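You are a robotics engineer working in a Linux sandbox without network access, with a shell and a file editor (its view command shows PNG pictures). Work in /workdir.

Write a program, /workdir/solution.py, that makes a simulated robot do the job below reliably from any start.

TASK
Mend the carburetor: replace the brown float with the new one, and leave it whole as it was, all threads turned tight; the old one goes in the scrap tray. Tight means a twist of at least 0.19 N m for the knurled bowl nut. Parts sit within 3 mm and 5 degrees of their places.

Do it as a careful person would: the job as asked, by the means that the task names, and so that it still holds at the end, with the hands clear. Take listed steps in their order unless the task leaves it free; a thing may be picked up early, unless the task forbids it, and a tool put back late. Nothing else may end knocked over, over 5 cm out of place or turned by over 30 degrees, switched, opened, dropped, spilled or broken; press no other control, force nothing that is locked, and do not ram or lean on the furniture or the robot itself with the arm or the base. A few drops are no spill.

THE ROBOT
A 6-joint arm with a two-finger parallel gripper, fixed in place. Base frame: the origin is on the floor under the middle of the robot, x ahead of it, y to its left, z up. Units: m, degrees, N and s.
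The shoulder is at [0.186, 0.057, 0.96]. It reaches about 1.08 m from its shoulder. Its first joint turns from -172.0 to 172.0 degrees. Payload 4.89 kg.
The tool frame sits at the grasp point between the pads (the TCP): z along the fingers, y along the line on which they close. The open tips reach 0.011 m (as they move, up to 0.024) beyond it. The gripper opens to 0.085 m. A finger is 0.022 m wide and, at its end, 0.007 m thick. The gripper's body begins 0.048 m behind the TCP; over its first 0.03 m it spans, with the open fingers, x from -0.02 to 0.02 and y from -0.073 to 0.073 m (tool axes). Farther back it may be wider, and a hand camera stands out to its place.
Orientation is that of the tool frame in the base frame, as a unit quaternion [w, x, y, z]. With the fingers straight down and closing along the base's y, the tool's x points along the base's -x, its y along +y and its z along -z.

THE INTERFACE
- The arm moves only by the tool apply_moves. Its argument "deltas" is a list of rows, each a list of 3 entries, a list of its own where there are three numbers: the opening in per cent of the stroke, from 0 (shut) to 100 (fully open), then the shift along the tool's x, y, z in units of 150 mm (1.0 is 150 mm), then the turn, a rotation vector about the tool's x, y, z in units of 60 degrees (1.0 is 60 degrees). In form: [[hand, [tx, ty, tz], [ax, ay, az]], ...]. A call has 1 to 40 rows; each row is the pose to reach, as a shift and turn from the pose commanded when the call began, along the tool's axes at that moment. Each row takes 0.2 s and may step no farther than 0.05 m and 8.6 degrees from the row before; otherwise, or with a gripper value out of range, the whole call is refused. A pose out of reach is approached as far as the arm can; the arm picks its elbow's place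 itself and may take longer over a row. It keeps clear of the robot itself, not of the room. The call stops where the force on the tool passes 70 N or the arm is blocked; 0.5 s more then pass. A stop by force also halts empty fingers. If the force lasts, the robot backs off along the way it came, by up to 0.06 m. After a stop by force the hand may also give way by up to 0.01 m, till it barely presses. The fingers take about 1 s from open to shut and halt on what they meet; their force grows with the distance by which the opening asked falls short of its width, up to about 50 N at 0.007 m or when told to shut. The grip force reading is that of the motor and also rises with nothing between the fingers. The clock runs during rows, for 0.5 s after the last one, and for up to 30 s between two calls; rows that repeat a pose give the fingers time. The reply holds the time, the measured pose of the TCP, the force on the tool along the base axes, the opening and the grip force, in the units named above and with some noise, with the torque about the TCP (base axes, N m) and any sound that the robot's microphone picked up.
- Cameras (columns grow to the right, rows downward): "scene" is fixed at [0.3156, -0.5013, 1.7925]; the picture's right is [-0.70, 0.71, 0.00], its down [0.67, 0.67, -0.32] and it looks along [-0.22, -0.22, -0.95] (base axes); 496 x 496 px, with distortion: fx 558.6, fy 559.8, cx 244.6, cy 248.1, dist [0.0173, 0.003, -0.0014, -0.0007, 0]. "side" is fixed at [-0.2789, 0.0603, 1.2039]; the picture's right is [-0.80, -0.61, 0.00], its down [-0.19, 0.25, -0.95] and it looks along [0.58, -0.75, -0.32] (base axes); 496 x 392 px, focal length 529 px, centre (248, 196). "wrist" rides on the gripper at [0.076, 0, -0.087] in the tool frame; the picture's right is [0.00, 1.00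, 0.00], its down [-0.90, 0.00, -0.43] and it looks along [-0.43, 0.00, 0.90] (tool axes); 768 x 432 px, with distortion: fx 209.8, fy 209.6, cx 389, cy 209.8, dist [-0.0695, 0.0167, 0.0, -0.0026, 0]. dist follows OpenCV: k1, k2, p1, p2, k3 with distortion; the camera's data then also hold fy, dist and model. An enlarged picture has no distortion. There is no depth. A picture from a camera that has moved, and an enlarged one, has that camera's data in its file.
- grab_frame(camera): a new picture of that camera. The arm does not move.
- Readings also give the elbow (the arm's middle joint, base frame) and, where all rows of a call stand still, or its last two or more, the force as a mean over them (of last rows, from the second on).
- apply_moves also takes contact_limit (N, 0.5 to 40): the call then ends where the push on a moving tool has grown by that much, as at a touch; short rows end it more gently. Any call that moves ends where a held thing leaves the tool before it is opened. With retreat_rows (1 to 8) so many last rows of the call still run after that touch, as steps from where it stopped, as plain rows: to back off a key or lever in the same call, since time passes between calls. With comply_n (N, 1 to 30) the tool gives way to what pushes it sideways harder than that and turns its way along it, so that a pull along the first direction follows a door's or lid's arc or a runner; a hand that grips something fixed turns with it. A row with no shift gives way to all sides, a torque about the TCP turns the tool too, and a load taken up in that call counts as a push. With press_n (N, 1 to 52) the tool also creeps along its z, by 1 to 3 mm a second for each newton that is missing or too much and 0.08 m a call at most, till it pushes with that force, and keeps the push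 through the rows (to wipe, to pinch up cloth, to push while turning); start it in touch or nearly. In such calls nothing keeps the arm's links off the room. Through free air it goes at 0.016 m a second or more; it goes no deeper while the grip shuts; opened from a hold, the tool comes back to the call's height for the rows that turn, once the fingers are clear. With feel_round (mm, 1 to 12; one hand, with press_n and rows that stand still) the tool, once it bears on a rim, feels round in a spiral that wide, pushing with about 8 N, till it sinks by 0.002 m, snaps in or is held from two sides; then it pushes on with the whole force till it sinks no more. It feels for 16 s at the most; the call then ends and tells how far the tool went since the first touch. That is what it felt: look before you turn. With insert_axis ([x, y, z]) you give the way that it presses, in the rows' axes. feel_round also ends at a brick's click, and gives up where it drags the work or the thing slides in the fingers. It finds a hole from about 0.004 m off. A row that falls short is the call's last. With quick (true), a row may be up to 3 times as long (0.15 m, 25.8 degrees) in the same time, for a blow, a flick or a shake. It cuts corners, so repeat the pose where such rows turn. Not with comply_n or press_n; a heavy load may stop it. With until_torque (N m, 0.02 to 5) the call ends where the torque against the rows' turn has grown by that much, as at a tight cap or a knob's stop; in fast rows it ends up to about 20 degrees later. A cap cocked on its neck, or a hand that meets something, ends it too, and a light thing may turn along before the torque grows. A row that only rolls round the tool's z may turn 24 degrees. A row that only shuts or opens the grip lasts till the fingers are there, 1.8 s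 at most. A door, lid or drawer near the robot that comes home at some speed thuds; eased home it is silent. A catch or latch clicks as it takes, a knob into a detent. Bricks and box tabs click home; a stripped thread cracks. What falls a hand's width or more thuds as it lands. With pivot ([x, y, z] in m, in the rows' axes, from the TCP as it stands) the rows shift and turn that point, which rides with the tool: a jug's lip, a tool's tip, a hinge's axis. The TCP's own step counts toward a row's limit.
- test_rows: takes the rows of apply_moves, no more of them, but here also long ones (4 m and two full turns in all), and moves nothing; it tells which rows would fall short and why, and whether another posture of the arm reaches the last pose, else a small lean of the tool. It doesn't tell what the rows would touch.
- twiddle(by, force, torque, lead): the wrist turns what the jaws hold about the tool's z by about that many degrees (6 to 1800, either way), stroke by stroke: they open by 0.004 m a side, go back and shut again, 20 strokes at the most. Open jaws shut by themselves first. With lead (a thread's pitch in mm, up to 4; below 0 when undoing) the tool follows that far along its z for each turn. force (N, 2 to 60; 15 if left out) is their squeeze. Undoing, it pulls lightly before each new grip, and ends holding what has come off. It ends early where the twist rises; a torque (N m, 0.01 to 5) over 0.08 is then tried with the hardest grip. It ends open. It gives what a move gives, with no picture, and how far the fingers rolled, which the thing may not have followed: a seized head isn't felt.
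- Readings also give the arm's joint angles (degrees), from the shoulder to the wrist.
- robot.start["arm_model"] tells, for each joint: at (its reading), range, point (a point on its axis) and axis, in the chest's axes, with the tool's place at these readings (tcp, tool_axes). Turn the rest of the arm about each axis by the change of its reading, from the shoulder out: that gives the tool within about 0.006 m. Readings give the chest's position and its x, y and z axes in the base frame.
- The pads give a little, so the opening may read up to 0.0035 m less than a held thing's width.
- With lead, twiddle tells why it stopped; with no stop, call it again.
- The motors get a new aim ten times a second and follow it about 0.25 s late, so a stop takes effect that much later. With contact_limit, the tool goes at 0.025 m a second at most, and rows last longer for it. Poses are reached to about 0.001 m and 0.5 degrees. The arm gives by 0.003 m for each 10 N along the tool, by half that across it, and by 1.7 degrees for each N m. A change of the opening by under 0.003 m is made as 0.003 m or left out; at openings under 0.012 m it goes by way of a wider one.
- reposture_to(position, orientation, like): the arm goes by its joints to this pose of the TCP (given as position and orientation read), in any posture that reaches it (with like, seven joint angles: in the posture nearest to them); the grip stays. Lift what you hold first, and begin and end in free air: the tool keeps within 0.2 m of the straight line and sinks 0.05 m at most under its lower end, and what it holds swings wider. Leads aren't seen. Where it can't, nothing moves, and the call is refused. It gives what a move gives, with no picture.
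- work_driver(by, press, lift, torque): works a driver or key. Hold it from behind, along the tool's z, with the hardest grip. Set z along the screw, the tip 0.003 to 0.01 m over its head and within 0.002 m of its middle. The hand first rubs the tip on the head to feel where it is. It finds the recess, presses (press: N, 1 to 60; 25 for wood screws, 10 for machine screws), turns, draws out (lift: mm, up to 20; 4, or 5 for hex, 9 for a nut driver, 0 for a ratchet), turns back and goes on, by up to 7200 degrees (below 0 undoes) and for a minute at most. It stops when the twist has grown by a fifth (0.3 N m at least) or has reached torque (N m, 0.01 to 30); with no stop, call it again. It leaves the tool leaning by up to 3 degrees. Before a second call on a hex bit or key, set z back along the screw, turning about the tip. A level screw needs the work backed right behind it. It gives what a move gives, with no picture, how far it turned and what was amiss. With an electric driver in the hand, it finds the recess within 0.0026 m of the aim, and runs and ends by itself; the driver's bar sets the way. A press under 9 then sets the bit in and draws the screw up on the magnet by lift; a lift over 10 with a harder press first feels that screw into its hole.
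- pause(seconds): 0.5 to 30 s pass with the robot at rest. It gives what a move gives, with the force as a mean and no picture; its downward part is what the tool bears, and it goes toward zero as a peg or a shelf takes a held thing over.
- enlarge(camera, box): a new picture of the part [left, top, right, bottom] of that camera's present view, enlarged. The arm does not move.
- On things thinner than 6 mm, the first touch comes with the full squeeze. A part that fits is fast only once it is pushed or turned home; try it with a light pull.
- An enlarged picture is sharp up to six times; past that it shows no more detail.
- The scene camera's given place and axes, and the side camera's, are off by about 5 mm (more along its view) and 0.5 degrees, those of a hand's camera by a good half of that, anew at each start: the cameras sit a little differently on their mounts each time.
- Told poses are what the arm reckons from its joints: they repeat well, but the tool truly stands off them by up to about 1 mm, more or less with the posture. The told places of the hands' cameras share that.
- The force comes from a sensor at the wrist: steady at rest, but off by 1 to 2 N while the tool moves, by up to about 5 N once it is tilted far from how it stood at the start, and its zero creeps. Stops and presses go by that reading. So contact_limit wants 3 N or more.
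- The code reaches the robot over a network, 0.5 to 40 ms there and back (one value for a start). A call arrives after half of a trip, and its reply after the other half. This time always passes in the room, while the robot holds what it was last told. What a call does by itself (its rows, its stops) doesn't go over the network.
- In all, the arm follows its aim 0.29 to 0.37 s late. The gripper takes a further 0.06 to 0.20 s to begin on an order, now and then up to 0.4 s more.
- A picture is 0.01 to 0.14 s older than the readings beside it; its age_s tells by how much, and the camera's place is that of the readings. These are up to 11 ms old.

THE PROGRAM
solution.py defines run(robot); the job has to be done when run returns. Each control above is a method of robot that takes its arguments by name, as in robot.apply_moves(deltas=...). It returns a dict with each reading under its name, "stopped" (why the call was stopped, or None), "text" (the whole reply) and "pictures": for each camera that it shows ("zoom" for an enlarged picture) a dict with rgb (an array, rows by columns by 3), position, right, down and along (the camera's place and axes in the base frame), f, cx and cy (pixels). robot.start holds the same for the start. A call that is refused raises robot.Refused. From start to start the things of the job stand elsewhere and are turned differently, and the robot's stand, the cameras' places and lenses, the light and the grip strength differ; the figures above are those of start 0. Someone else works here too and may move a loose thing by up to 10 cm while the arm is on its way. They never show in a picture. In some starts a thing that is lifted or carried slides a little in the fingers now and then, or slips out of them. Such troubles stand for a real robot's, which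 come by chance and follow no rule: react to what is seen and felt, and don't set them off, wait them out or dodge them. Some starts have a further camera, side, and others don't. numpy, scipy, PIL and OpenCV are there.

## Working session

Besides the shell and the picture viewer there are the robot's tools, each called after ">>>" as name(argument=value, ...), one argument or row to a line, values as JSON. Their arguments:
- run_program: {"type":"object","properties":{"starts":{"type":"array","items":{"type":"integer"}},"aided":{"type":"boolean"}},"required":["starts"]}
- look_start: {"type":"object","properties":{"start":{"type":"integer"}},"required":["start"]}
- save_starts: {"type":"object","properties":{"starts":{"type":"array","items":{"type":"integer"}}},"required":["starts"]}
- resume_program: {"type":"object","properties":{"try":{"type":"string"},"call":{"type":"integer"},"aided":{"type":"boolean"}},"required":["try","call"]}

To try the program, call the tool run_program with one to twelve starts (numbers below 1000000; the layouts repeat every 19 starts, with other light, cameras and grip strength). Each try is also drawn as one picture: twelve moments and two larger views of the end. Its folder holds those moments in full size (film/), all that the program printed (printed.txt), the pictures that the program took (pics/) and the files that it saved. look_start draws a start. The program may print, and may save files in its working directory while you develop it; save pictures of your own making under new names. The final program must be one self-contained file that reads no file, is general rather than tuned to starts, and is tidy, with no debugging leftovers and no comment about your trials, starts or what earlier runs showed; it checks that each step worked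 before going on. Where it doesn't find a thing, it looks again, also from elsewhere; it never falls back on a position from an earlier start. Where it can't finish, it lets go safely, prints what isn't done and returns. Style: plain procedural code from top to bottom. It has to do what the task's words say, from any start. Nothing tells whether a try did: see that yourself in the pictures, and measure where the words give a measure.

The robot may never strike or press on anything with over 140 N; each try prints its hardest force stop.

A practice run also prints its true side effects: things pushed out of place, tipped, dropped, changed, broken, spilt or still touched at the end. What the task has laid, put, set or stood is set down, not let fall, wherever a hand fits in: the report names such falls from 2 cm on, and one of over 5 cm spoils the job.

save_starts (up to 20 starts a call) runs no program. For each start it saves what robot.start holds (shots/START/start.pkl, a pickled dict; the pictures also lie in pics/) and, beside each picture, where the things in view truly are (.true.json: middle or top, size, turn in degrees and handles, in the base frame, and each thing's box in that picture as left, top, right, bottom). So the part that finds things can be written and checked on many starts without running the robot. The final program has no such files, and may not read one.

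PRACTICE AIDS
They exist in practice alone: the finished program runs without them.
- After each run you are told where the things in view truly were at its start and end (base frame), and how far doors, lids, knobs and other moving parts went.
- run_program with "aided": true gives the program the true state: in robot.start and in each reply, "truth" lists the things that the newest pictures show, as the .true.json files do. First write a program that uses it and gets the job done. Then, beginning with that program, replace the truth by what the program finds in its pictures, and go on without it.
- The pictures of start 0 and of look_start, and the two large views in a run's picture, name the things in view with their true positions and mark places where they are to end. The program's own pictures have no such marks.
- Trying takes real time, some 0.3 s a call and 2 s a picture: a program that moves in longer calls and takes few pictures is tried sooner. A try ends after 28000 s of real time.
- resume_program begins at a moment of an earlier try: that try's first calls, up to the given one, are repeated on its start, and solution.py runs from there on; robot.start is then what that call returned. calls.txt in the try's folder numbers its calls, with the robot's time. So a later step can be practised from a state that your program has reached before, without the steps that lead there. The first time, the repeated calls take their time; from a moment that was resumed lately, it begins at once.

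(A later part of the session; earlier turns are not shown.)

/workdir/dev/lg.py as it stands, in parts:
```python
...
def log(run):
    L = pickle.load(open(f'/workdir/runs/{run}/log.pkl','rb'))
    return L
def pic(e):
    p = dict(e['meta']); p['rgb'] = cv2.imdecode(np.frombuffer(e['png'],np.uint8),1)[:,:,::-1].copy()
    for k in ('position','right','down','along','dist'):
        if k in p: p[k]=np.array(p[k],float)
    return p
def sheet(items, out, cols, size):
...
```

>>> run_program(
  starts=[1,3,6,8,9,10,12,13,14,15,16,17],
  aided=true,
)

```text
start 1: the program ran to its end; ended at 773 s after 552 calls; force stops 0; side effects: none; picture: runs/022_start1/film.png
truly, at the start (base frame, m): new float middle [0.998, -0.123, 0.75], turned 71.0 degrees; float bowl middle [0.925, -0.07, 0.826], turned -90.0 degrees; knurled bowl nut middle [0.925, -0.07, 0.854], turned -90.0 degrees; scrap tray top [0.807, -0.032, 0.744], turned 122.0 degrees; scrap tray middle [0.807, -0.032, 0.755], turned 122.0 degrees
truly, at the end (base frame, m): new float middle [0.924, -0.07, 0.822], turned 62.0 degrees; float bowl middle [0.925, -0.07, 0.826], turned -85.0 degrees; red sealing washer middle [0.864, -0.086, 0.741], turned -107.0 degrees; knurled bowl nut middle [0.91, 0.024, 0.747], turned -73.0 degrees; brown float middle [0.809, -0.035, 0.754], turned -101.0 degrees; scrap tray top [0.808, -0.033, 0.744], turned 122.0 degrees; scrap tray middle [0.808, -0.033, 0.755], turned 122.0 degrees; carburetor parts board middle [0.915, -0.265, 0.752], turned -90.0 degrees; carburetor leaflet middle [1.174, -0.123, 0.873], turned -81.0 degrees
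408: not taken sealing washer 0.0283
418: not taken sealing washer 0.0283
428: not taken sealing washer 0.0283
438: not taken sealing washer 0.0283
448: not taken sealing washer 0.0283
458: not taken sealing washer 0.0283
468: not taken sealing washer 0.0283
478: not taken sealing washer 0.0283
488: not taken sealing washer 0.0283
498: not taken sealing washer 0.0283
508: not taken sealing washer 0.0283
518: not taken sealing washer 0.0283
528: not taken sealing washer 0.0283
537: not taken sealing washer 0.0283
547: not taken sealing washer 0.0283
547: Stopped: the sealing washer did not get to its place. Not done: close the carburetor, tighten the bowl nut.
calls 552 tests 153 pics 154 clock 772.8 real 950 cpu 76 nut yaw -73.0

start 3: the program ran to its end; ended at 988 s after 518 calls; force stops 0; side effects: none; picture: runs/022_start3/film.png
truly, at the start (base frame, m): new float middle [0.883, -0.028, 0.75], turned -57.0 degrees; float bowl middle [0.775, -0.07, 0.826], turned -90.0 degrees; knurled bowl nut middle [0.775, -0.07, 0.854], turned -90.0 degrees; scrap tray top [0.775, 0.19, 0.744], turned -90.0 degrees; carburetor parts board middle [0.765, -0.265, 0.752], turned -90.0 degrees
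truly, at the end (base frame, m): new float middle [0.775, -0.071, 0.822], turned 32.0 degrees; float bowl middle [0.775, -0.07, 0.826], turned 58.0 degrees; red sealing washer middle [0.775, -0.07, 0.845], turned -42.0 degrees; knurled bowl nut middle [0.775, -0.07, 0.854], turned -118.0 degrees; brown float middle [0.776, 0.192, 0.754], turned 19.0 degrees; scrap tray top [0.775, 0.19, 0.744], turned -90.0 degrees; carburetor parts board middle [0.765, -0.265, 0.752], turned -90.0 degrees; scrap tray middle [0.775, 0.19, 0.755], turned -90.0 degrees
314: recovered new float in 49 calls
329: The float bowl slipped out of the fingers.
332: dropped float bowl row 12 from [-1.1, 8.1, 93.6] to [-19.0, 155.9, -42.6] tilt 90 fresh True
332: no hover
378: not down float bowl high [0.1, -0.2, 5.5] [-0.3  0.2  0.9]
387: recovered float bowl in 73 calls
402: apply_moves heard: thud
402: The sealing washer slipped out of the fingers.
405: dropped sealing washer row 3 from [0.4, -0.4, 87.5] to [-64.0, 7.9, -52.6] tilt 180 fresh True
405: no hover
435: recovered sealing washer in 48 calls
448: The bowl nut slipped out of the fingers.
451: dropped bowl nut row 1 from [-72.2, 3.3, 10.5] to [-71.0, 2.9, -61.6] tilt 0 fresh True
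451: no hover
477: recovered bowl nut in 42 calls
513: The carburetor is mended.
calls 518 tests 78 pics 165 clock 987.6 real 1071 cpu 78 nut yaw -118.0

start 6: the program ran to its end; ended at 777 s after 582 calls; force stops 0; side effects: cb bowl on the floor; picture: runs/022_start6/film.png
truly, at the start (base frame, m): new float middle [0.09, -0.857, 0.75], turned 98.0 degrees; float bowl middle [-0.02, -0.825, 0.826], turned -180.0 degrees; knurled bowl nut middle [-0.02, -0.825, 0.854], turned -180.0 degrees; scrap tray top [0.24, -0.825, 0.744], turned 180.0 degrees
truly, at the end (base frame, m): new float middle [-0.02, -0.826, 0.822], turned 13.0 degrees; float bowl middle [1.351, -0.833, 0.025], turned -81.0 degrees; red sealing washer middle [-0.02, -0.705, 0.741], turned 173.0 degrees; knurled bowl nut middle [0.108, -0.774, 0.747], turned -71.0 degrees; brown float middle [0.24, -0.825, 0.754], turned -87.0 degrees; scrap tray top [0.24, -0.825, 0.744], turned -180.0 degrees; carburetor parts board middle [-0.215, -0.815, 0.752], turned -180.0 degrees; scrap tray middle [0.24, -0.825, 0.755], turned -180.0 degrees
271: recovered float bowl in 42 calls
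290: apply_moves heard: thud
290: The brown float slipped out of the fingers.
293: dropped brown float row 3 from [119.2, -0.3, 8.2] to [118.7, -5.5, -48.0] tilt 90 fresh True
293: no hover
454: recovered brown float in 183 calls
467: The new float slipped out of the fingers.
470: dropped new float row 1 from [103.4, -36.9, 3.0] to [95.7, -38.5, -58.0] tilt 0 fresh True
470: no hover
481: not taken new float 0.0541
523: recovered new float in 69 calls
538: The float bowl slipped out of the fingers.
539: pause heard: thud
541: dropped float bowl row 5 from [-0.2, 0.3, 94.2] to [956.7, 494.5, -782.0] tilt 90 fresh True
541: no hover
578: Stopped: the float bowl was not found. Not done: close the carburetor, tighten the bowl nut.
calls 582 tests 215 pics 138 clock 777.1 real 977 cpu 78 nut yaw -71.0

start 8: the program ran to its end; ended at 728 s after 353 calls; force stops 0; side effects: cb float old was dropped, not set down; picture: runs/022_start8/film.png
truly, at the start (base frame, m): new float middle [0.754, -0.194, 0.75], turned 155.0 degrees; float bowl middle [0.875, -0.22, 0.826], turned -90.0 degrees; knurled bowl nut middle [0.875, -0.22, 0.854], turned -90.0 degrees; scrap tray top [0.916, -0.079, 0.744], turned -99.0 degrees; tall flange nut middle [0.831, 0.161, 0.754], turned -90.0 degrees; tall flange nut middle [0.831, 0.217, 0.754], turned -90.0 degrees
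truly, at the end (base frame, m): new float middle [0.754, -0.194, 0.75], turned 155.0 degrees; float bowl middle [0.745, -0.359, 0.758], turned -106.0 degrees; red sealing washer middle [0.792, -0.115, 0.741], turned -71.0 degrees; knurled bowl nut middle [0.765, -0.279, 0.747], turned -97.0 degrees; brown float middle [0.906, -0.163, 0.768], turned 174.0 degrees; scrap tray top [0.917, -0.07, 0.744], turned -99.0 degrees; scrap tray middle [0.917, -0.07, 0.755], turned -99.0 degrees; tall flange nut middle [0.831, 0.161, 0.754], turned -90.0 degrees; bearing cup middle [0.897, 0.161, 0.761], turned -90.0 degrees; tall flange nut middle [0.831, 0.217, 0.754], turned -90.0 degrees; bearing cup middle [0.897, 0.217, 0.761], turned -90.0 degrees
289: not taken brown float 0.0539
296: measure off brown float [0.3, 0.4, -8.1] q 0.87 tilt 88 head -99 true ([906.0, -163.0, 768.0], 87, True)
301: measure off brown float [-1.8, -7.0, -8.1] q 0.75 tilt 87 head -99 true ([906.0, -163.0, 768.0], 87, True)
301: not taken brown float 0.0539
307: measure off brown float [0.6, 2.2, -8.1] q 0.70 tilt 92 head 81 true ([906.0, -163.0, 768.0], 87, True)
312: MISSED brown float measure brown float q 0.39 tilt 92 head 81 true ([906.0, -163.0, 768.0], 87, True)
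312: not taken brown float 0.0539
319: measure off brown float [0.3, 0.6, -8.1] q 0.87 tilt 88 head -99 true ([906.0, -163.0, 768.0], 87, True)
324: measure off brown float [-0.1, 4.8, -8.0] q 0.56 tilt 87 head -99 true ([906.0, -163.0, 768.0], 87, True)
324: not taken brown float 0.0539
330: measure off brown float [0.4, 0.5, -8.1] q 0.87 tilt 88 head -99 true ([906.0, -163.0, 768.0], 87, True)
335: measure off brown float [-1.9, -7.1, -8.1] q 0.75 tilt 87 head -99 true ([906.0, -163.0, 768.0], 87, True)
335: not taken brown float 0.0539
341: measure off brown float [0.4, 2.2, -8.1] q 0.70 tilt 92 head 81 true ([906.0, -163.0, 768.0], 87, True)
345: not taken brown float 0.0539
345: Stopped: the brown float did not get to its place. Not done: scrap the brown float, fit the new float, close the carburetor, tighten the bowl nut.
calls 353 tests 63 pics 105 clock 727.8 real 830 cpu 73 nut yaw -97.0

start 9: the program ran to its end; ended at 1056 s after 519 calls; force stops 0; side effects: none; picture: runs/022_start9/film.png
truly, at the start (base frame, m): new float middle [0.791, 0.064, 0.75], turned -23.0 degrees; float bowl middle [0.825, -0.07, 0.826], turned -90.0 degrees; knurled bowl nut middle [0.825, -0.07, 0.854], turned -90.0 degrees; scrap tray top [0.825, 0.19, 0.744], turned -90.0 degrees; blue-topped workpiece middle [0.39, -0.325, 0.75], turned 180.0 degrees
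truly, at the end (base frame, m): new float middle [0.824, -0.07, 0.822], turned -21.0 degrees; float bowl middle [0.825, -0.07, 0.826], turned -116.0 degrees; red sealing washer middle [0.825, -0.07, 0.845], turned -66.0 degrees; knurled bowl nut middle [0.825, -0.07, 0.854], turned -98.0 degrees; brown float middle [0.825, 0.188, 0.754], turned 61.0 degrees; scrap tray top [0.825, 0.19, 0.744], turned -90.0 degrees; carburetor parts board middle [0.815, -0.265, 0.752], turned -90.0 degrees; scrap tray middle [0.825, 0.19, 0.755], turned -90.0 degrees
317: dropped new float row 1 from [-43.6, 124.2, 2.7] to [-42.7, 125.7, -57.9] tilt 0 fresh True
317: no hover
343: recovered new float in 46 calls
356: The float bowl slipped out of the fingers.
359: dropped float bowl row 1 from [-119.0, -71.6, 5.2] to [-119.7, -72.3, -49.9] tilt 0 fresh True
359: no hover
385: recovered float bowl in 42 calls
400: The sealing washer slipped out of the fingers.
403: dropped sealing washer row 3 from [-1.0, 0.2, 86.6] to [-84.7, -112.3, -66.9] tilt 0 fresh True
403: no hover
433: recovered sealing washer in 48 calls
446: The bowl nut slipped out of the fingers.
449: dropped bowl nut row 1 from [-89.6, 0.4, 3.1] to [-89.7, -0.3, -60.9] tilt 0 fresh True
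449: no hover
474: recovered bowl nut in 41 calls
514: The carburetor is mended.
calls 519 tests 72 pics 159 clock 1056.5 real 1150 cpu 89 nut yaw -98.0

start 10: the program ran to its end; ended at 902 s after 304 calls; force stops 0; side effects: cb float old on the floor; cb scrap was pushed out of place; cb float old was dropped, not set down; picture: runs/022_start10/film.png
truly, at the start (base frame, m): new float middle [0.7, 0.0, 0.75], turned -46.0 degrees; float bowl middle [0.875, -0.12, 0.826], turned -90.0 degrees; knurled bowl nut middle [0.875, -0.12, 0.854], turned -90.0 degrees; scrap tray top [0.875, 0.14, 0.744], turned -90.0 degrees
truly, at the end (base frame, m): new float middle [0.7, 0.0, 0.75], turned -46.0 degrees; float bowl middle [0.682, -0.073, 0.758], turned 134.0 degrees; knurled bowl nut middle [0.764, -0.12, 0.749], turned -47.0 degrees; scrap tray top [0.761, -0.1, 0.757], turned -131.0 degrees; scrap tray middle [0.761, -0.098, 0.768], turned -131.0 degrees; carburetor parts board middle [0.865, -0.315, 0.752], turned -90.0 degrees; carburetor leaflet middle [1.153, -0.184, 0.873], turned -104.0 degrees
103: no hover
128: recovered sealing washer in 40 calls
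143: apply_moves heard: thud
143: The float bowl slipped out of the fingers.
146: dropped float bowl row 4 from [-14.9, 125.8, 6.2] to [-40.0, 140.5, -51.1] tilt 180 fresh True
146: no hover
185: measure off float bowl [1.4, 2.7, 1.6] q 0.79 tilt 90 head 72 true ([757.0, -195.0, 766.0], 90, True)
199: recovered float bowl in 71 calls
218: The brown float slipped out of the fingers.
221: dropped brown float row 9 from [0.2, 223.8, 3.1] to [0.0, 175.5, -59.1] tilt 0 fresh True
221: no hover
249: not down brown float high [-0.2, -0.7, 13.4] [-0.4 -0.9  2. ]
256: not down brown float high [0.7, -0.7, 14.4] [-0.6  0.2 -1.2]
259: apply_moves heard: thud
259: The brown float slipped out of the fingers.
300: Stopped: the brown float was not found. Not done: scrap the brown float, fit the new float, close the carburetor, tighten the bowl nut.
calls 304 tests 46 pics 106 clock 901.7 real 989 cpu 65 nut yaw -47.0

start 12: the program ran to its end; ended at 818 s after 392 calls; force stops 0; side effects: none; picture: runs/022_start12/film.png
truly, at the start (base frame, m): new float middle [0.797, 0.079, 0.75], turned 134.0 degrees; float bowl middle [0.775, -0.07, 0.826], turned -90.0 degrees; knurled bowl nut middle [0.775, -0.07, 0.854], turned -90.0 degrees; scrap tray top [0.775, 0.19, 0.744], turned -90.0 degrees; blue-topped workpiece middle [0.34, -0.325, 0.75], turned 180.0 degrees
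truly, at the end (base frame, m): new float middle [0.775, -0.07, 0.822], turned -174.0 degrees; float bowl middle [0.775, -0.07, 0.826], turned -59.0 degrees; red sealing washer middle [0.775, -0.07, 0.845], turned -57.0 degrees; knurled bowl nut middle [0.775, -0.07, 0.854], turned -154.0 degrees; brown float middle [0.776, 0.19, 0.754], turned -66.0 degrees; scrap tray top [0.775, 0.19, 0.744], turned -90.0 degrees; carburetor parts board middle [0.765, -0.265, 0.752], turned -90.0 degrees; scrap tray middle [0.775, 0.19, 0.755], turned -90.0 degrees; carburetor leaflet middle [1.016, -0.095, 0.873], turned -85.0 degrees
209: recovered new float in 42 calls
222: The float bowl slipped out of the fingers.
225: dropped float bowl row 1 from [-93.1, 67.8, 5.5] to [-85.9, 66.1, -50.1] tilt 0 fresh True
225: no hover
251: recovered float bowl in 42 calls
264: The sealing washer slipped out of the fingers.
267: dropped sealing washer row 1 from [-115.2, 1.8, -0.6] to [-116.9, 2.1, -67.1] tilt 0 fresh True
267: no hover
292: recovered sealing washer in 41 calls
307: apply_moves heard: thud
307: The bowl nut slipped out of the fingers.
310: dropped bowl nut row 2 from [-16.0, -11.3, 90.1] to [-54.9, -36.9, -61.1] tilt 0 fresh True
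310: no hover
324: not taken bowl nut 0.0395
349: recovered bowl nut in 57 calls
387: The carburetor is mended.
calls 392 tests 53 pics 125 clock 818.0 real 931 cpu 53 nut yaw -154.0

start 13: the program ran to its end; ended at 1243 s after 607 calls; force stops 0; side effects: none; picture: runs/022_start13/film.png
truly, at the start (base frame, m): new float middle [0.703, 0.015, 0.75], turned -138.0 degrees; float bowl middle [0.825, -0.17, 0.826], turned -90.0 degrees; knurled bowl nut middle [0.825, -0.17, 0.854], turned -90.0 degrees; scrap tray top [0.825, 0.09, 0.744], turned -90.0 degrees
truly, at the end (base frame, m): new float middle [0.825, -0.169, 0.822], turned -148.0 degrees; float bowl middle [0.825, -0.17, 0.826], turned -10.0 degrees; red sealing washer middle [0.825, -0.17, 0.845], turned 7.0 degrees; knurled bowl nut middle [0.825, -0.17, 0.854], turned -113.0 degrees; brown float middle [0.824, 0.089, 0.754], turned -81.0 degrees; scrap tray top [0.825, 0.092, 0.744], turned -90.0 degrees; carburetor parts board middle [0.815, -0.365, 0.752], turned -90.0 degrees; scrap tray middle [0.825, 0.092, 0.755], turned -90.0 degrees
338: dropped new float row 4 from [-50.9, 76.7, 35.3] to [-84.9, 129.9, -59.1] tilt 0 fresh True
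338: no hover
369: recovered new float in 49 calls
384: The float bowl slipped out of the fingers.
387: dropped float bowl row 5 from [-0.1, 65.6, 84.7] to [-3.9, 170.9, -51.1] tilt 0 fresh True
387: no hover
418: recovered float bowl in 49 calls
431: The sealing washer slipped out of the fingers.
434: dropped sealing washer row 1 from [-93.6, 23.5, -0.5] to [-95.9, 24.9, -68.1] tilt 0 fresh True
434: no hover
459: recovered sealing washer in 41 calls
472: The bowl nut slipped out of the fingers.
475: dropped bowl nut row 2 from [-58.9, -0.1, 37.2] to [-55.9, 16.9, -56.1] tilt 90 fresh True
475: no hover
567: recovered bowl nut in 108 calls
602: The carburetor is mended.
calls 607 tests 89 pics 185 clock 1242.8 real 1388 cpu 142 nut yaw -113.0

start 14: the program ran to its end; ended at 975 s after 1147 calls; force stops 0; side effects: none; picture: runs/022_start14/film.png
truly, at the start (base frame, m): new float middle [0.123, -0.948, 0.75], turned 90.0 degrees; float bowl middle [-0.02, -0.875, 0.826], turned 180.0 degrees; knurled bowl nut middle [-0.02, -0.875, 0.854], turned 180.0 degrees; scrap tray top [0.24, -0.875, 0.744], turned 180.0 degrees
truly, at the end (base frame, m): new float middle [-0.02, -0.876, 0.822], turned 162.0 degrees; float bowl middle [-0.02, -0.875, 0.826], turned -144.0 degrees; red sealing washer middle [-0.02, -0.875, 0.846], turned -28.0 degrees; knurled bowl nut middle [-0.021, -0.858, 0.848], turned -128.0 degrees; brown float middle [0.237, -0.875, 0.754], turned -105.0 degrees; scrap tray top [0.24, -0.875, 0.744], turned 180.0 degrees; carburetor parts board middle [-0.215, -0.865, 0.752], turned 180.0 degrees; scrap tray middle [0.24, -0.875, 0.755], turned 180.0 degrees; carburetor leaflet middle [-0.013, -1.117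, 0.873], turned -176.0 degrees
313: recovered new float in 94 calls
328: The float bowl slipped out of the fingers.
331: dropped float bowl row 2 from [27.5, 38.4, 93.9] to [51.0, 68.5, -50.3] tilt 0 fresh True
331: no hover
356: not down float bowl high [0.0, -0.4, 5.1] [-0.2 -0.6 -0.4]
366: recovered float bowl in 53 calls
379: The sealing washer slipped out of the fingers.
382: dropped sealing washer row 1 from [-106.8, 83.0, -0.6] to [-107.0, 83.5, -67.3] tilt 0 fresh True
382: no hover
407: recovered sealing washer in 41 calls
422: The bowl nut slipped out of the fingers.
425: dropped bowl nut row 5 from [-0.8, -0.0, 90.2] to [-1.0, 17.5, 39.7] tilt 8 fresh True
425: no hover
642: no hover
1036: no hover
1143: Stopped: the bowl nut was not found. Not done: close the carburetor, tighten the bowl nut.
calls 1147 tests 720 pics 193 clock 974.8 real 1481 cpu 117 nut yaw -128.0

start 15: the program ran to its end; ended at 1163 s after 823 calls; force stops 0; side effects: cb scrap was pushed out of place; picture: runs/022_start15/film.png
truly, at the start (base frame, m): new float middle [0.698, -0.113, 0.75], turned 98.0 degrees; float bowl middle [0.825, -0.17, 0.826], turned -90.0 degrees; knurled bowl nut middle [0.825, -0.17, 0.854], turned -90.0 degrees; scrap tray top [0.762, 0.022, 0.744], turned 65.0 degrees; blue-topped workpiece middle [0.39, -0.425, 0.75], turned 180.0 degrees; short parallel middle [0.365, -0.52, 0.748], turned 180.0 degrees; short parallel middle [0.415, -0.52, 0.748], turned 180.0 degrees; strap clamp middle [0.393, -0.595, 0.745], turned 180.0 degrees; strap clamp middle [0.393, -0.643, 0.745], turned 180.0 degrees; tall step block middle [0.355, -0.695, 0.762], turned 180.0 degrees; tall step block middle [0.435, -0.695, 0.762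], turned 180.0 degrees
truly, at the end (base frame, m): new float middle [0.825, -0.17, 0.822], turned 105.0 degrees; float bowl middle [0.826, -0.169, 0.826], turned -159.0 degrees; red sealing washer middle [0.825, -0.17, 0.845], turned -125.0 degrees; knurled bowl nut middle [0.775, -0.177, 0.752], turned 6.0 degrees; brown float middle [0.763, 0.022, 0.754], turned -133.0 degrees; scrap tray top [0.79, 0.051, 0.744], turned 2.0 degrees; scrap tray middle [0.79, 0.051, 0.755], turned 2.0 degrees; carburetor parts board middle [0.815, -0.365, 0.752], turned -90.0 degrees
745: measure off bowl nut [-1.0, 0.6, -4.3] q 0.59 tilt 0 head 0 true ([775.0, -177.0, 752.0], 156, True)
750: measure off bowl nut [4.9, -0.9, -4.3] q 0.54 tilt 0 head 0 true ([775.0, -177.0, 752.0], 156, True)
750: not taken bowl nut 0.04
769: measure off bowl nut [-0.4, 0.8, -4.3] q 0.48 tilt 0 head 0 true ([775.0, -177.0, 752.0], 156, True)
772: not taken bowl nut 0.04
783: measure off bowl nut [-0.7, 0.5, -4.3] q 0.55 tilt 0 head 0 true ([775.0, -177.0, 752.0], 156, True)
787: not taken bowl nut 0.04
793: measure off bowl nut [-0.8, 0.6, -4.3] q 0.54 tilt 0 head 0 true ([775.0, -177.0, 752.0], 156, True)
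798: measure off bowl nut [5.1, 2.8, -4.3] q 0.47 tilt 0 head 0 true ([775.0, -177.0, 752.0], 156, True)
798: not taken bowl nut 0.04
804: measure off bowl nut [-0.8, 0.4, -4.3] q 0.60 tilt 0 head 0 true ([775.0, -177.0, 752.0], 156, True)
809: measure off bowl nut [2.2, -0.7, -4.3] q 0.50 tilt 0 head 0 true ([775.0, -177.0, 752.0], 156, True)
809: not taken bowl nut 0.04
815: measure off bowl nut [-1.1, 0.2, -4.3] q 0.55 tilt 0 head 0 true ([775.0, -177.0, 752.0], 156, True)
818: not taken bowl nut 0.04
818: Stopped: the bowl nut did not get to its place. Not done: close the carburetor, tighten the bowl nut.
calls 823 tests 158 pics 288 clock 1163.5 real 1405 cpu 194 nut yaw 6.0

start 16: the program ran to its end; ended at 350 s after 154 calls; force stops 0; side effects: cb bowl on the floor; picture: runs/022_start16/film.png
truly, at the start (base frame, m): new float middle [0.716, -0.087, 0.75], turned 142.0 degrees; float bowl middle [0.825, -0.17, 0.826], turned -90.0 degrees; knurled bowl nut middle [0.825, -0.17, 0.854], turned -90.0 degrees; scrap tray top [0.825, 0.09, 0.744], turned -90.0 degrees; tall flange nut middle [0.781, 0.211, 0.754], turned -90.0 degrees
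truly, at the end (base frame, m): new float middle [0.716, -0.087, 0.75], turned 142.0 degrees; float bowl middle [0.608, -0.908, 0.018], turned 155.0 degrees; red sealing washer middle [0.8, -0.058, 0.741], turned 113.0 degrees; knurled bowl nut middle [0.73, -0.172, 0.747], turned -84.0 degrees; brown float middle [0.825, -0.17, 0.822], turned -96.0 degrees; scrap tray top [0.825, 0.09, 0.744], turned -90.0 degrees; carburetor parts board middle [0.815, -0.365, 0.752], turned -90.0 degrees; scrap tray middle [0.825, 0.09, 0.755], turned -90.0 degrees; carburetor leaflet middle [1.11, -0.21, 0.873], turned -78.0 degrees
52: The bowl nut slipped out of the fingers.
55: dropped bowl nut row 5 from [-120.2, -3.5, 3.2] to [-94.7, -0.8, -61.1] tilt 0 fresh True
55: no hover
65: recovered bowl nut in 41 calls
79: apply_moves heard: thud
79: The sealing washer slipped out of the fingers.
82: dropped sealing washer row 2 from [-4.5, 89.8, 36.8] to [-24.7, 113.2, -67.1] tilt 0 fresh True
82: no hover
92: recovered sealing washer in 27 calls
107: The float bowl slipped out of the fingers.
108: pause heard: thud, thud
110: dropped float bowl row 1 from [-61.8, -38.6, 68.7] to [-216.7, -736.8, -792.1] tilt 179 fresh True
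110: no hover
150: Stopped: the float bowl was not found. Not done: open the carburetor, scrap the brown float, fit the new float, close the carburetor, tighten the bowl nut.
calls 154 tests 25 pics 62 clock 350.2 real 445 cpu 29 nut yaw -84.0

start 17: the program ran to its end; ended at 394 s after 212 calls; force stops 0; side effects: none; picture: runs/022_start17/film.png
truly, at the start (base frame, m): new float middle [0.835, 0.029, 0.75], turned 64.0 degrees; float bowl middle [0.875, -0.12, 0.826], turned -90.0 degrees; knurled bowl nut middle [0.875, -0.12, 0.854], turned -90.0 degrees; scrap tray top [0.875, 0.14, 0.744], turned -90.0 degrees
truly, at the end (base frame, m): new float middle [0.835, 0.029, 0.75], turned 64.0 degrees; float bowl middle [0.875, -0.12, 0.826], turned -90.0 degrees; red sealing washer middle [0.72, -0.025, 0.748], turned 164.0 degrees; knurled bowl nut middle [0.784, -0.121, 0.747], turned -80.0 degrees; scrap tray top [0.875, 0.14, 0.744], turned -90.0 degrees; carburetor parts board middle [0.865, -0.315, 0.752], turned -90.0 degrees; scrap tray middle [0.875, 0.14, 0.755], turned -90.0 degrees; carburetor leaflet middle [1.141, -0.134, 0.873], turned -74.0 degrees
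56: The bowl nut slipped out of the fingers.
59: dropped bowl nut row 4 from [-119.4, -0.5, 1.9] to [-91.3, -1.2, -61.4] tilt 0 fresh True
59: no hover
69: recovered bowl nut in 41 calls
83: apply_moves heard: thud
83: The sealing washer slipped out of the fingers.
86: dropped sealing washer row 2 from [-72.8, 53.0, 31.9] to [-155.3, 94.8, -60.4] tilt 90 fresh True
86: no hover
208: Stopped: the sealing washer was not found. Not done: open the carburetor, scrap the brown float, fit the new float, close the carburetor, tighten the bowl nut.
calls 212 tests 43 pics 94 clock 393.8 real 553 cpu 45 nut yaw -80.0
```

```bash
cd /workdir; grep -h "KEY dropped" runs/022_*/out.txt | wc -l;  grep -h "KEY recovered" runs/022_*/out.txt | wc -l; for r in 1 8 10 14 15 17; do echo == $r; grep -E "KEY (dropped|Stopped|not )" runs/022_start$r/out.txt | sed 's/ *KEY//' | cut -c1-150 | awk '/not taken/{c++; if(c>1) next} {print}' | tail -6; done
python - <<'E'
import sys; sys.path.insert(0,'dev')
from lg import *
items=[]
for run,nm in (('022_start1','washer'),('022_start8','brown'),('022_start14','nut'),('022_start15','nut'),('022_start17','washer'),('022_start10','brown')):
    L=log(run)
    NAMES={'washer':'red sealing washer','nut':'knurled bowl nut','brown':'brown float'}
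    ids=[i for i,e in enumerate(L) if 'inspect' in e['tag'] and 'dist' not in e['meta'] and any(t['name']==NAMES[nm] for t in e['truth'] or [])]
    i=ids[-1]; items.append((pic(L[i])['rgb'],f'{run} {i}'))
sheet(items,'/tmp/m1.png',2,640)
E
```

```text
73
66
== 1
[225 425.2] dropped new float row 1 from [68.9, -52.0, 2.8] to [74.5, -50.0, -57.2] tilt 0 fresh True
[283 450.1] not down new float high [1.0, -0.3, 23.2] [ 0.   0.2 -0.1]
[311 482.0] dropped float bowl row 0 from [-56.9, -49.8, 67.8] to [-96.5, -77.0, -49.2] tilt 0 fresh True
[360 542.7] dropped sealing washer row 0 from [-29.4, -24.7, 87.1] to [-60.5, -16.0, -66.2] tilt 0 fresh True
[408 583.0] not taken sealing washer 0.0283
[547 768.5] Stopped: the sealing washer did not get to its place. Not done: close the carburetor, tighten the bowl nut.
== 8
[55 268.4] dropped bowl nut row 6 from [-114.3, -60.3, 3.0] to [-109.6, -58.8, -60.5] tilt 0 fresh True
[76 288.6] dropped sealing washer row 0 from [0.3, -0.1, 87.9] to [0.4, 0.2, 37.5] tilt 0 fresh True
[117 332.1] dropped float bowl row 1 from [0.2, -0.0, 94.8] to [-0.6, 0.2, 18.5] tilt 0 fresh True
[166 384.7] dropped brown float row 4 from [34.4, 123.9, 3.8] to [31.4, 57.2, -39.5] tilt 87 fresh True
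[197 421.9] not taken brown float 0.0539
[345 721.4] Stopped: the brown float did not get to its place. Not done: scrap the brown float, fit the new float, close the carburetor, tighten the b
== 10
[103 630.9] dropped sealing washer row 0 from [-0.1, -0.0, 87.6] to [0.0, 0.5, 35.9] tilt 0 fresh True
[146 677.8] dropped float bowl row 4 from [-14.9, 125.8, 6.2] to [-40.0, 140.5, -51.1] tilt 180 fresh True
[221 808.4] dropped brown float row 9 from [0.2, 223.8, 3.1] to [0.0, 175.5, -59.1] tilt 0 fresh True
[249 852.4] not down brown float high [-0.2, -0.7, 13.4] [-0.4 -0.9  2. ]
[256 863.1] not down brown float high [0.7, -0.7, 14.4] [-0.6  0.2 -1.2]
[300 898.1] Stopped: the brown float was not found. Not done: scrap the brown float, fit the new float, close the carburetor, tighten the bowl nut.
== 14
[286 675.6] dropped new float row 1 from [160.0, 0.8, 3.8] to [160.0, 1.5, -58.3] tilt 0 fresh True
[331 731.5] dropped float bowl row 2 from [27.5, 38.4, 93.9] to [51.0, 68.5, -50.3] tilt 0 fresh True
[356 762.3] not down float bowl high [0.0, -0.4, 5.1] [-0.2 -0.6 -0.4]
[382 792.6] dropped sealing washer row 1 from [-106.8, 83.0, -0.6] to [-107.0, 83.5, -67.3] tilt 0 fresh True
[425 842.7] dropped bowl nut row 5 from [-0.8, -0.0, 90.2] to [-1.0, 17.5, 39.7] tilt 8 fresh True
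[1143 969.4] Stopped: the bowl nut was not found. Not done: close the carburetor, tighten the bowl nut.
== 15
[165 365.3] dropped float bowl row 0 from [-55.7, -7.4, 95.3] to [-8.0, -1.5, 32.8] tilt 32 fresh True
[218 428.9] dropped brown float row 9 from [-62.2, 191.1, 3.2] to [-52.0, 156.5, -54.2] tilt 0 fresh True
[327 567.8] dropped new float row 1 from [-126.9, 56.3, 2.5] to [-127.0, 63.5, -58.2] tilt 0 fresh True
[387 640.9] dropped float bowl row 8 from [0.3, 0.1, 93.9] to [-13.0, -2.5, 28.8] tilt 33 fresh True
[454 735.4] dropped sealing washer row 1 from [-97.2, -48.4, -0.6] to [-98.0, -49.5, -67.2] tilt 0 fresh True
[818 1158.4] Stopped: the bowl nut did not get to its place. Not done: close the carburetor, tighten the bowl nut.
== 17
[59 266.4] dropped bowl nut row 4 from [-119.4, -0.5, 1.9] to [-91.3, -1.2, -61.4] tilt 0 fresh True
[86 292.1] dropped sealing washer row 2 from [-72.8, 53.0, 31.9] to [-155.3, 94.8, -60.4] tilt 90 fresh True
[208 388.3] Stopped: the sealing washer was not found. Not done: open the carburetor, scrap the brown float, fit the new float, close the carburetor, 
```

View /tmp/m1.png

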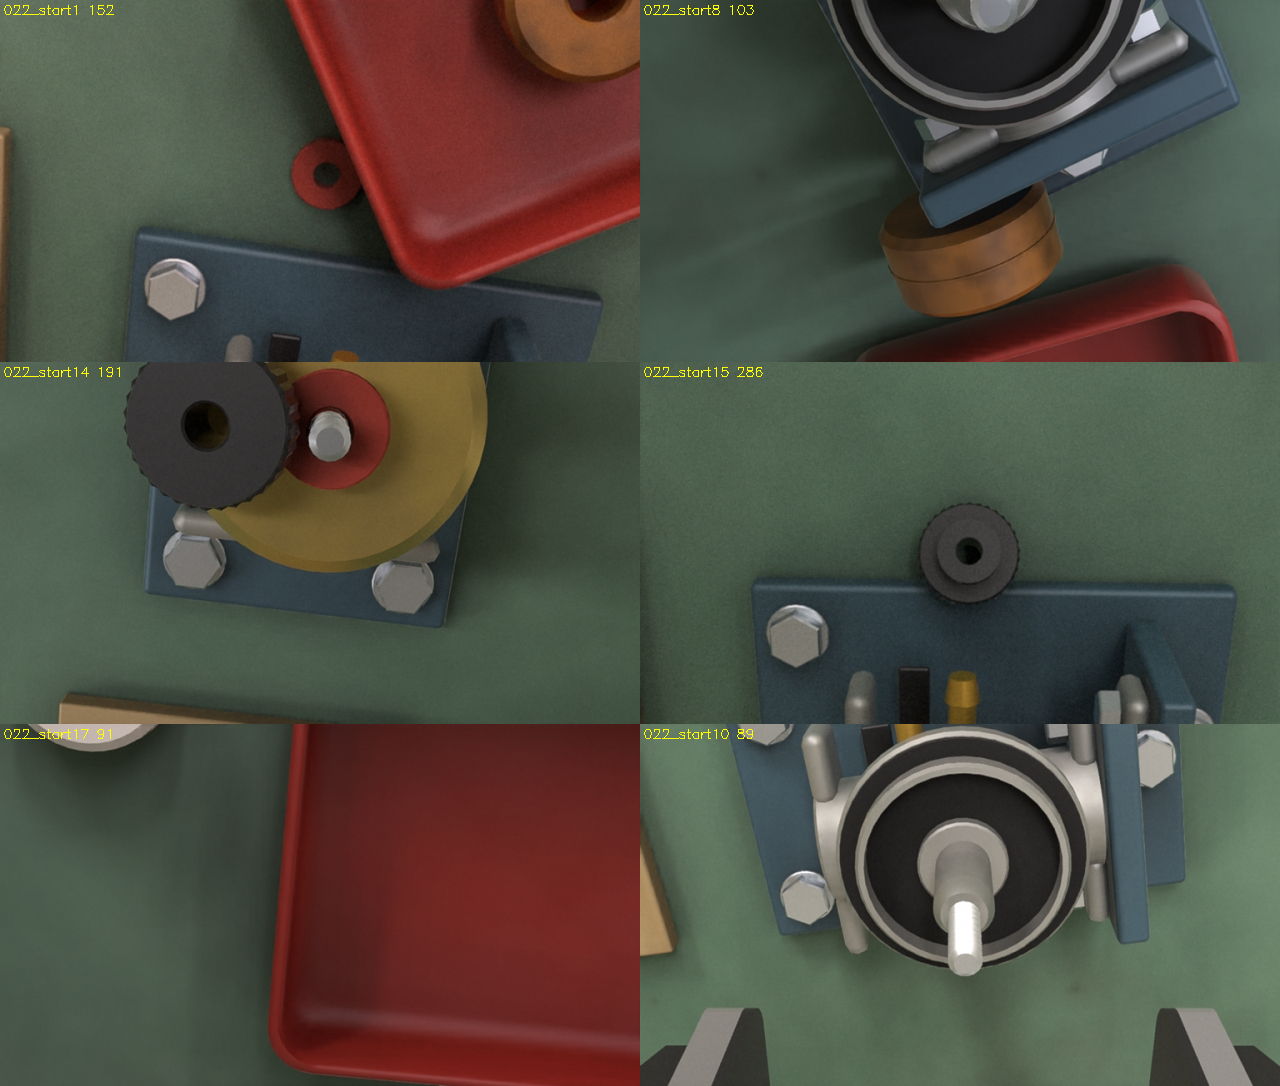

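```bash
cd /workdir && echo == 10; grep -E "twiddle|KEY dropped|< take" runs/022_start10/out.txt | head -12 | cut -c1-330;  sed -n '/dropped brown float/,/slipped/p' runs/022_start10/out.txt | grep -v "test_rows\|> \|grab" | sed -n 8,50p | cut -c1-210; echo == 1;  sed -n '/dropped sealing washer row 0 from .-29/,$p' runs/022_start1/out.txt | grep -E "< hover|contact_limit': 4|accept|not taken" | sed -n 1,40p | cut -c1-190
```

```text
== 10
[34 104.2]       twiddle {'by': -720, 'lead': -1, 'force': 30, 'torque': 1} 0 position: [0.8758, -0.1202, 0.8789]; wrist_force: [0.2, 0.0, 0.6]; mean force: [0.26, 0.0, 0.7]; moment: [0.01, 0.02, 0.01]; finger_gap: 0.0372; gripper_force: 0.1; fingers rolled: -720.0; strokes: 6
[38 175.1]       twiddle {'by': -720, 'lead': -1, 'force': 30, 'torque': 1} 0 position: [0.8757, -0.1202, 0.88]; wrist_force: [-0.2, 0.2, 0.6]; mean force: [-0.2, 0.12, 0.56]; moment: [-0.02, -0.03, 0.0]; finger_gap: 0.0372; gripper_force: 0.1; fingers rolled: -720.0; strokes: 6
[42 242.6]       twiddle {'by': -720, 'lead': -1, 'force': 30, 'torque': 1} 0 position: [0.8756, -0.1201, 0.8872]; wrist_force: [0.5, 0.1, 0.8]; moment: [0.0, 0.07, 0.01]; finger_gap: 0.024; gripper_force: 40.6; fingers rolled: -720.0; strokes: 6; stopped: it has come off its thread and is still held
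[46 247.6]   < take bowl nut False 
[57 321.8]       twiddle {'by': -720, 'lead': -1, 'force': 30, 'torque': 1} 0 position: [0.8755, -0.1205, 0.883]; wrist_force: [0.2, 0.9, 1.0]; mean force: [0.3, 0.82, 0.98]; moment: [-0.12, 0.02, 0.02]; finger_gap: 0.0369; gripper_force: 0.1; fingers rolled: -428.0; strokes: 7; stopped: it turns too hard, or the strokes slip, a
[61 407.2]       twiddle {'by': -720, 'lead': -1, 'force': 30, 'torque': 1} 0 position: [0.8752, -0.1209, 0.8835]; wrist_force: [0.0, 0.1, 0.8]; mean force: [-0.05, 0.22, 0.74]; moment: [-0.01, -0.01, 0.01]; finger_gap: 0.0369; gripper_force: 0.0; fingers rolled: -578.0; strokes: 8; stopped: it turns too hard, or the strokes sli
[65 487.1]       twiddle {'by': -720, 'lead': -1, 'force': 30, 'torque': 1} 0 position: [0.8754, -0.1204, 0.8839]; wrist_force: [-0.6, 0.7, 0.5]; mean force: [-0.56, 0.78, 0.42]; moment: [-0.11, -0.11, 0.02]; finger_gap: 0.0363; gripper_force: 0.0; fingers rolled: -720.0; strokes: 6
[69 552.8]       twiddle {'by': -720, 'lead': -1, 'force': 30, 'torque': 1} 0 position: [0.8755, -0.1204, 0.8825]; wrist_force: [-0.1, 0.4, 0.5]; mean force: [-0.05, 0.43, 0.52]; moment: [-0.06, -0.02, 0.0]; finger_gap: 0.0369; gripper_force: 0.1; fingers rolled: -398.0; strokes: 7; stopped: it turns too hard, or the strokes sli
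[73 598.8]       twiddle {'by': -720, 'lead': -1, 'force': 30, 'torque': 1} 0 position: [0.8753, -0.1195, 0.8891]; wrist_force: [-0.1, -0.1, -0.1]; moment: [0.03, -0.03, 0.0]; finger_gap: 0.0249; gripper_force: 40.3; fingers rolled: -500.0; strokes: 4; stopped: it has come off its thread and is still held
[77 605.5]   < take bowl nut True bowl nut q 0.91 offset [0.6, 1.0, 28.1] HELDERR ([0.3, 0.3, 2.4], 0)
[82 610.6]       KEY dropped bowl nut row 5 from [-119.8, -0.8, 2.7] to [-111.0, -4.5, -62.1] tilt 0 fresh True
[99 626.8]   < take sealing washer True sealing washer q 0.85 offset [0.0, 0.1, 21.3] HELDERR ([-0.0, -0.5, 0.8], 0)
[225 814.4]         apply_moves {} 11 position: [0.8749, 0.1036, 0.9103]; wrist_force: [-0.8, 0.1, -0.9]; moment: [-0.01, -0.13, -0.01]; finger_gap: 0.0537; gripper_force: 0.1
[225 814.4]       < hover  lean 0 then 0 yaw 75 cost 1.5 point [875.2, 103.3, 751.2]
[227 814.4]       enlarge wrist pic 73
[227 814.4]     < inspect brown float False 
[230 823.8]         apply_moves {} 33 position: [0.8751, 0.0563, 0.911]; wrist_force: [-0.1, 0.4, -0.1]; moment: [-0.06, -0.02, 0.01]; finger_gap: 0.0537; gripper_force: 0.1
[230 823.8]       < hover  lean 0 then 0 yaw -90 cost 1.8 point [875.0, 56.5, 751.2]
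[232 823.8]       enlarge wrist pic 76
[232 823.8]       < accept brown float True q 0.74 tilt 0 head 0 true ([875.0, 55.0, 750.0], 0, True) place [874.8, 54.8, 741.1] free-place [0.0, -0.1, -0.2] ERR [-0.2, -0.2, 1.2]
[232 823.8]     < inspect brown float True 
[232 823.8]   < find brown float  
[235 828.5]       apply_moves {} 13 position: [0.8749, 0.1406, 0.911]; wrist_force: [-0.3, -0.2, -0.1]; moment: [0.04, -0.05, 0.01]; finger_gap: 0.0537; gripper_force: 0.0
[235 828.5]     < hover  lean 0 then 0 yaw 0 cost 0.0 point [875.0, 140.5, 745.1]
[236 828.5]   < find_tray  TRAYERR [-0.0, -1.5]
[238 830.7]       apply_moves {} 4 position: [0.875, 0.0547, 0.9111]; wrist_force: [-0.5, 0.4, 0.3]; moment: [-0.04, -0.07, 0.01]; finger_gap: 0.0537; gripper_force: 0.0
[238 830.7]     < hover  lean 0 then 0 yaw 0 cost 0.0 point [874.8, 54.8, 751.2]
[239 835.8]     apply_moves {'contact_limit': 8} 21 position: [0.8747, 0.0556, 0.8043]; wrist_force: [-0.2, 0.2, 0.0]; moment: [-0.01, -0.04, 0.02]; finger_gap: 0.0537; gripper_force: 0.1
[240 839.3]     apply_moves {'contact_limit': 4} 14 position: [0.8747, 0.0555, 0.7693]; wrist_force: [-0.4, 0.3, 0.2]; moment: [-0.02, -0.08, 0.01]; finger_gap: 0.0537; gripper_force: 0.0
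[241 839.3]       enlarge wrist pic 79
[241 839.3]       fit q 0.96 [874.9, 55.0, 741.3]
[241 839.3]       < accept brown float True q 0.96 tilt 0 head 0 true ([875.0, 55.0, 750.0], 0, True) place [875.0, 55.1, 741.1] free-place [-0.1, -0.0, 0.2] ERR [0.0, 0.1, 1.2]
[241 839.3]     < measure brown float  
[242 845.5]     apply_moves {} 2 position: [0.8747, 0.0555, 0.7697]; wrist_force: [-0.7, 0.4, 3.3]; mean force: [-0.47, 0.44, 2.21]; moment: [-0.03, -0.01, 0.02]; finger_gap: 0.042; gripper_force: 20.3
[243 845.5]       enlarge wrist pic 80
[243 845.5]       fit q 0.96 [874.6, 54.0, 741.4]
[243 845.5]       < accept brown float True q 0.96 tilt 0 head 0 true ([875.0, 54.0, 750.0], 0, True) place [874.8, 54.1, 741.1] free-place [-0.2, -0.0, 0.3] ERR [-0.2, 0.1, 1.2]
[243 845.5]     < measure brown float  
[243 845.5]   < take brown float True brown float q 0.96 offset [0.0, -1.4, 28.6] HELDERR ([-0.2, 0.1, 1.2], 0)
[244 847.1]       apply_moves {} 3 position: [0.8746, 0.0555, 0.8114]; wrist_force: [-0.2, 0.4, -2.6]; moment: [-0.18, -0.05, -0.01]; finger_gap: 0.042; gripper_force: 19.7
[246 849.0]       apply_moves {} 6 position: [0.8749, 0.1419, 0.8128]; wrist_force: [-0.4, 0.1, -2.0]; moment: [-0.15, -0.11, 0.01]; finger_gap: 0.042; gripper_force: 19.5
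[246 849.0]     < hover  lean 0 then 0 yaw 0 cost 0.1 point [875.0, 140.5, 745.1]
[247 849.0]       enlarge wrist pic 81
[247 849.0]       fit q 0.93 [874.5, 140.5, 784.0]
[247 849.0]     < check_hold True brown float q 0.93 offset [0.4, -1.2, 29.1] HELDERR ([0.7, -0.4, 0.8], 1)
[248 852.4]       apply_moves {'contact_limit': 4} 18 position: [0.8754, 0.1417, 0.7867]; wrist_force: [-0.4, -0.9, 2.0]; moment: [0.36, -0.11, 0.0]; finger_gap: 0.0429; gripper_force: 21.8; stopped in row 13: 
[249 852.4]         enlarge wrist pic 82
[249 852.4]         fit q 0.93 [874.6, 139.8, 758.8]
[249 852.4]       < check_hold True brown float q 0.93 offset [1.2, -2.3, 28.2] HELDERR ([0.8, -0.4, 1.6], 1)
[249 852.4]     KEY not down brown float high [-0.2, -0.7, 13.4] [-0.4 -0.9  2. ]
[249 852.4]     < set_down False 
[249 852.4]   < scrap False 
[250 853.8]       apply_moves {} 2 position: [0.8746, 0.1425, 0.8108]; wrist_force: [-0.7, 0.1, -2.5]; moment: [-0.13, -0.15, -0.01]; finger_gap: 0.0417; gripper_force: 18.7
[252 858.6]       apply_moves {} 20 position: [0.7518, -0.2151, 0.8102]; wrist_force: [-0.5, 0.6, -2.2]; moment: [-0.19, -0.04, 0.01]; finger_gap: 0.0417; gripper_force: 20.2
[252 858.6]     < hover  lean 0 then 0 yaw 0 cost 0.1 point [749.0, -216.5, 741.1]
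== 1
[360 542.7]     < hover  
[364 547.1]       < hover  lean 0 then 0 yaw 45 cost 0.9 point [895.1, -94.7, 740.6]
[369 550.8]       < hover  lean 0 then 0 yaw 0 cost 0.0 point [924.5, -70.0, 844.6]
[381 557.4]       < hover  lean 0 then 0 yaw 15 cost 0.3 point [807.5, -109.0, 740.6]
[385 562.8]       < hover  lean 0 then 0 yaw -90 cost 1.8 point [744.5, -7.0, 740.6]
[389 567.0]       < hover  lean 0 then 0 yaw -30 cost 0.6 point [819.5, 35.0, 740.6]
[394 570.5]       < hover  lean 0 then 0 yaw 0 cost 0.0 point [813.5, -88.0, 740.6]
[398 573.1]       < hover  lean 0 then 0 yaw 0 cost 0.0 point [855.5, -79.0, 740.6]
[400 573.1]       > accept sealing washer
[400 573.1]       < accept sealing washer True q 0.78 tilt 0 head 0 true ([864.0, -86.0, 741.0], 0, True) place [863.6, -85.4, 739.2] free-place [0.6, -0.1, -1.9] ERR [-0.4, 0.6, -0.4]
[402 574.9]       < hover  lean 0 then 0 yaw 15 cost 0.3 point [863.6, -85.4, 740.6]
[404 574.9]       > accept sealing washer
[404 574.9]       < accept sealing washer True q 0.79 tilt 0 head 0 true ([864.0, -86.0, 741.0], 0, True) place [863.7, -85.5, 739.2] free-place [0.6, 0.1, -2.1] ERR [-0.3, 0.5, -0.4]
[406 576.5]     < hover  lean 0 then 0 yaw 15 cost 0.3 point [863.7, -85.5, 740.6]
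[408 583.0]     apply_moves {'contact_limit': 4} 14 position: [0.8635, -0.0858, 0.7925]; wrist_force: [0.0, 0.3, 0.7]; moment: [-0.01, -0.03, 0.04]; finger_gap: 0.0283; gripper_force: 0.5; s
[408 583.0]   KEY not taken sealing washer 0.0283
[412 586.6]       < hover  lean 0 then 0 yaw 15 cost 0.3 point [863.7, -85.5, 740.6]
[414 586.6]       > accept sealing washer
[414 586.6]       < accept sealing washer True q 0.82 tilt 0 head 0 true ([864.0, -86.0, 741.0], 0, True) place [863.7, -85.4, 739.2] free-place [0.6, 0.1, -2.0] ERR [-0.3, 0.6, -0.4]
[416 588.2]     < hover  lean 0 then 0 yaw 15 cost 6.3 point [863.7, -85.4, 740.6]
[418 594.7]     apply_moves {'contact_limit': 4} 14 position: [0.864, -0.0849, 0.7927]; wrist_force: [-0.2, 0.5, 0.8]; moment: [-0.03, -0.02, 0.03]; finger_gap: 0.0283; gripper_force: 0.0; s
[418 594.7]   KEY not taken sealing washer 0.0283
[422 598.4]       < hover  lean 0 then 0 yaw 15 cost 0.3 point [863.7, -85.4, 740.6]
[424 598.4]       > accept sealing washer
[424 598.4]       < accept sealing washer True q 0.80 tilt 0 head 0 true ([864.0, -86.0, 741.0], 0, True) place [863.7, -85.4, 739.2] free-place [0.9, 0.2, -3.2] ERR [-0.3, 0.6, -0.4]
[426 600.6]     < hover  lean 0 then 0 yaw 45 cost 0.9 point [863.7, -85.4, 740.6]
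[428 607.1]     apply_moves {'contact_limit': 4} 14 position: [0.864, -0.085, 0.7913]; wrist_force: [-0.7, 0.2, 0.5]; moment: [0.0, -0.08, 0.04]; finger_gap: 0.0283; gripper_force: 0.0; stop
[428 607.1]   KEY not taken sealing washer 0.0283
[432 611.3]       < hover  lean 0 then 0 yaw 15 cost 0.3 point [863.7, -85.4, 740.6]
[434 611.3]       > accept sealing washer
[434 611.3]       < accept sealing washer True q 0.81 tilt 0 head 0 true ([864.0, -86.0, 741.0], 0, True) place [863.7, -85.4, 739.2] free-place [0.6, 0.1, -2.1] ERR [-0.3, 0.6, -0.4]
[436 612.9]     < hover  lean 0 then 0 yaw 15 cost 12.3 point [863.7, -85.4, 740.6]
[438 619.5]     apply_moves {'contact_limit': 4} 14 position: [0.8642, -0.0862, 0.7927]; wrist_force: [-0.4, 0.3, 0.9]; moment: [0.0, -0.07, 0.04]; finger_gap: 0.0283; gripper_force: 0.4; st
[438 619.5]   KEY not taken sealing washer 0.0283
[442 623.2]       < hover  lean 0 then 0 yaw 15 cost 0.3 point [863.7, -85.4, 740.6]
[444 623.2]       > accept sealing washer
[444 623.2]       < accept sealing washer True q 0.78 tilt 0 head 0 true ([864.0, -86.0, 741.0], 0, True) place [863.7, -85.5, 739.2] free-place [0.4, 0.1, -1.3] ERR [-0.3, 0.5, -0.4]
[446 625.4]     < hover  lean 0 then 0 yaw -15 cost 0.3 point [863.7, -85.5, 740.6]
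[448 632.0]     apply_moves {'contact_limit': 4} 14 position: [0.864, -0.0857, 0.7927]; wrist_force: [-0.7, 0.5, 1.1]; moment: [-0.06, -0.08, 0.03]; finger_gap: 0.0283; gripper_force: 0.2; s
[448 632.0]   KEY not taken sealing washer 0.0283
```

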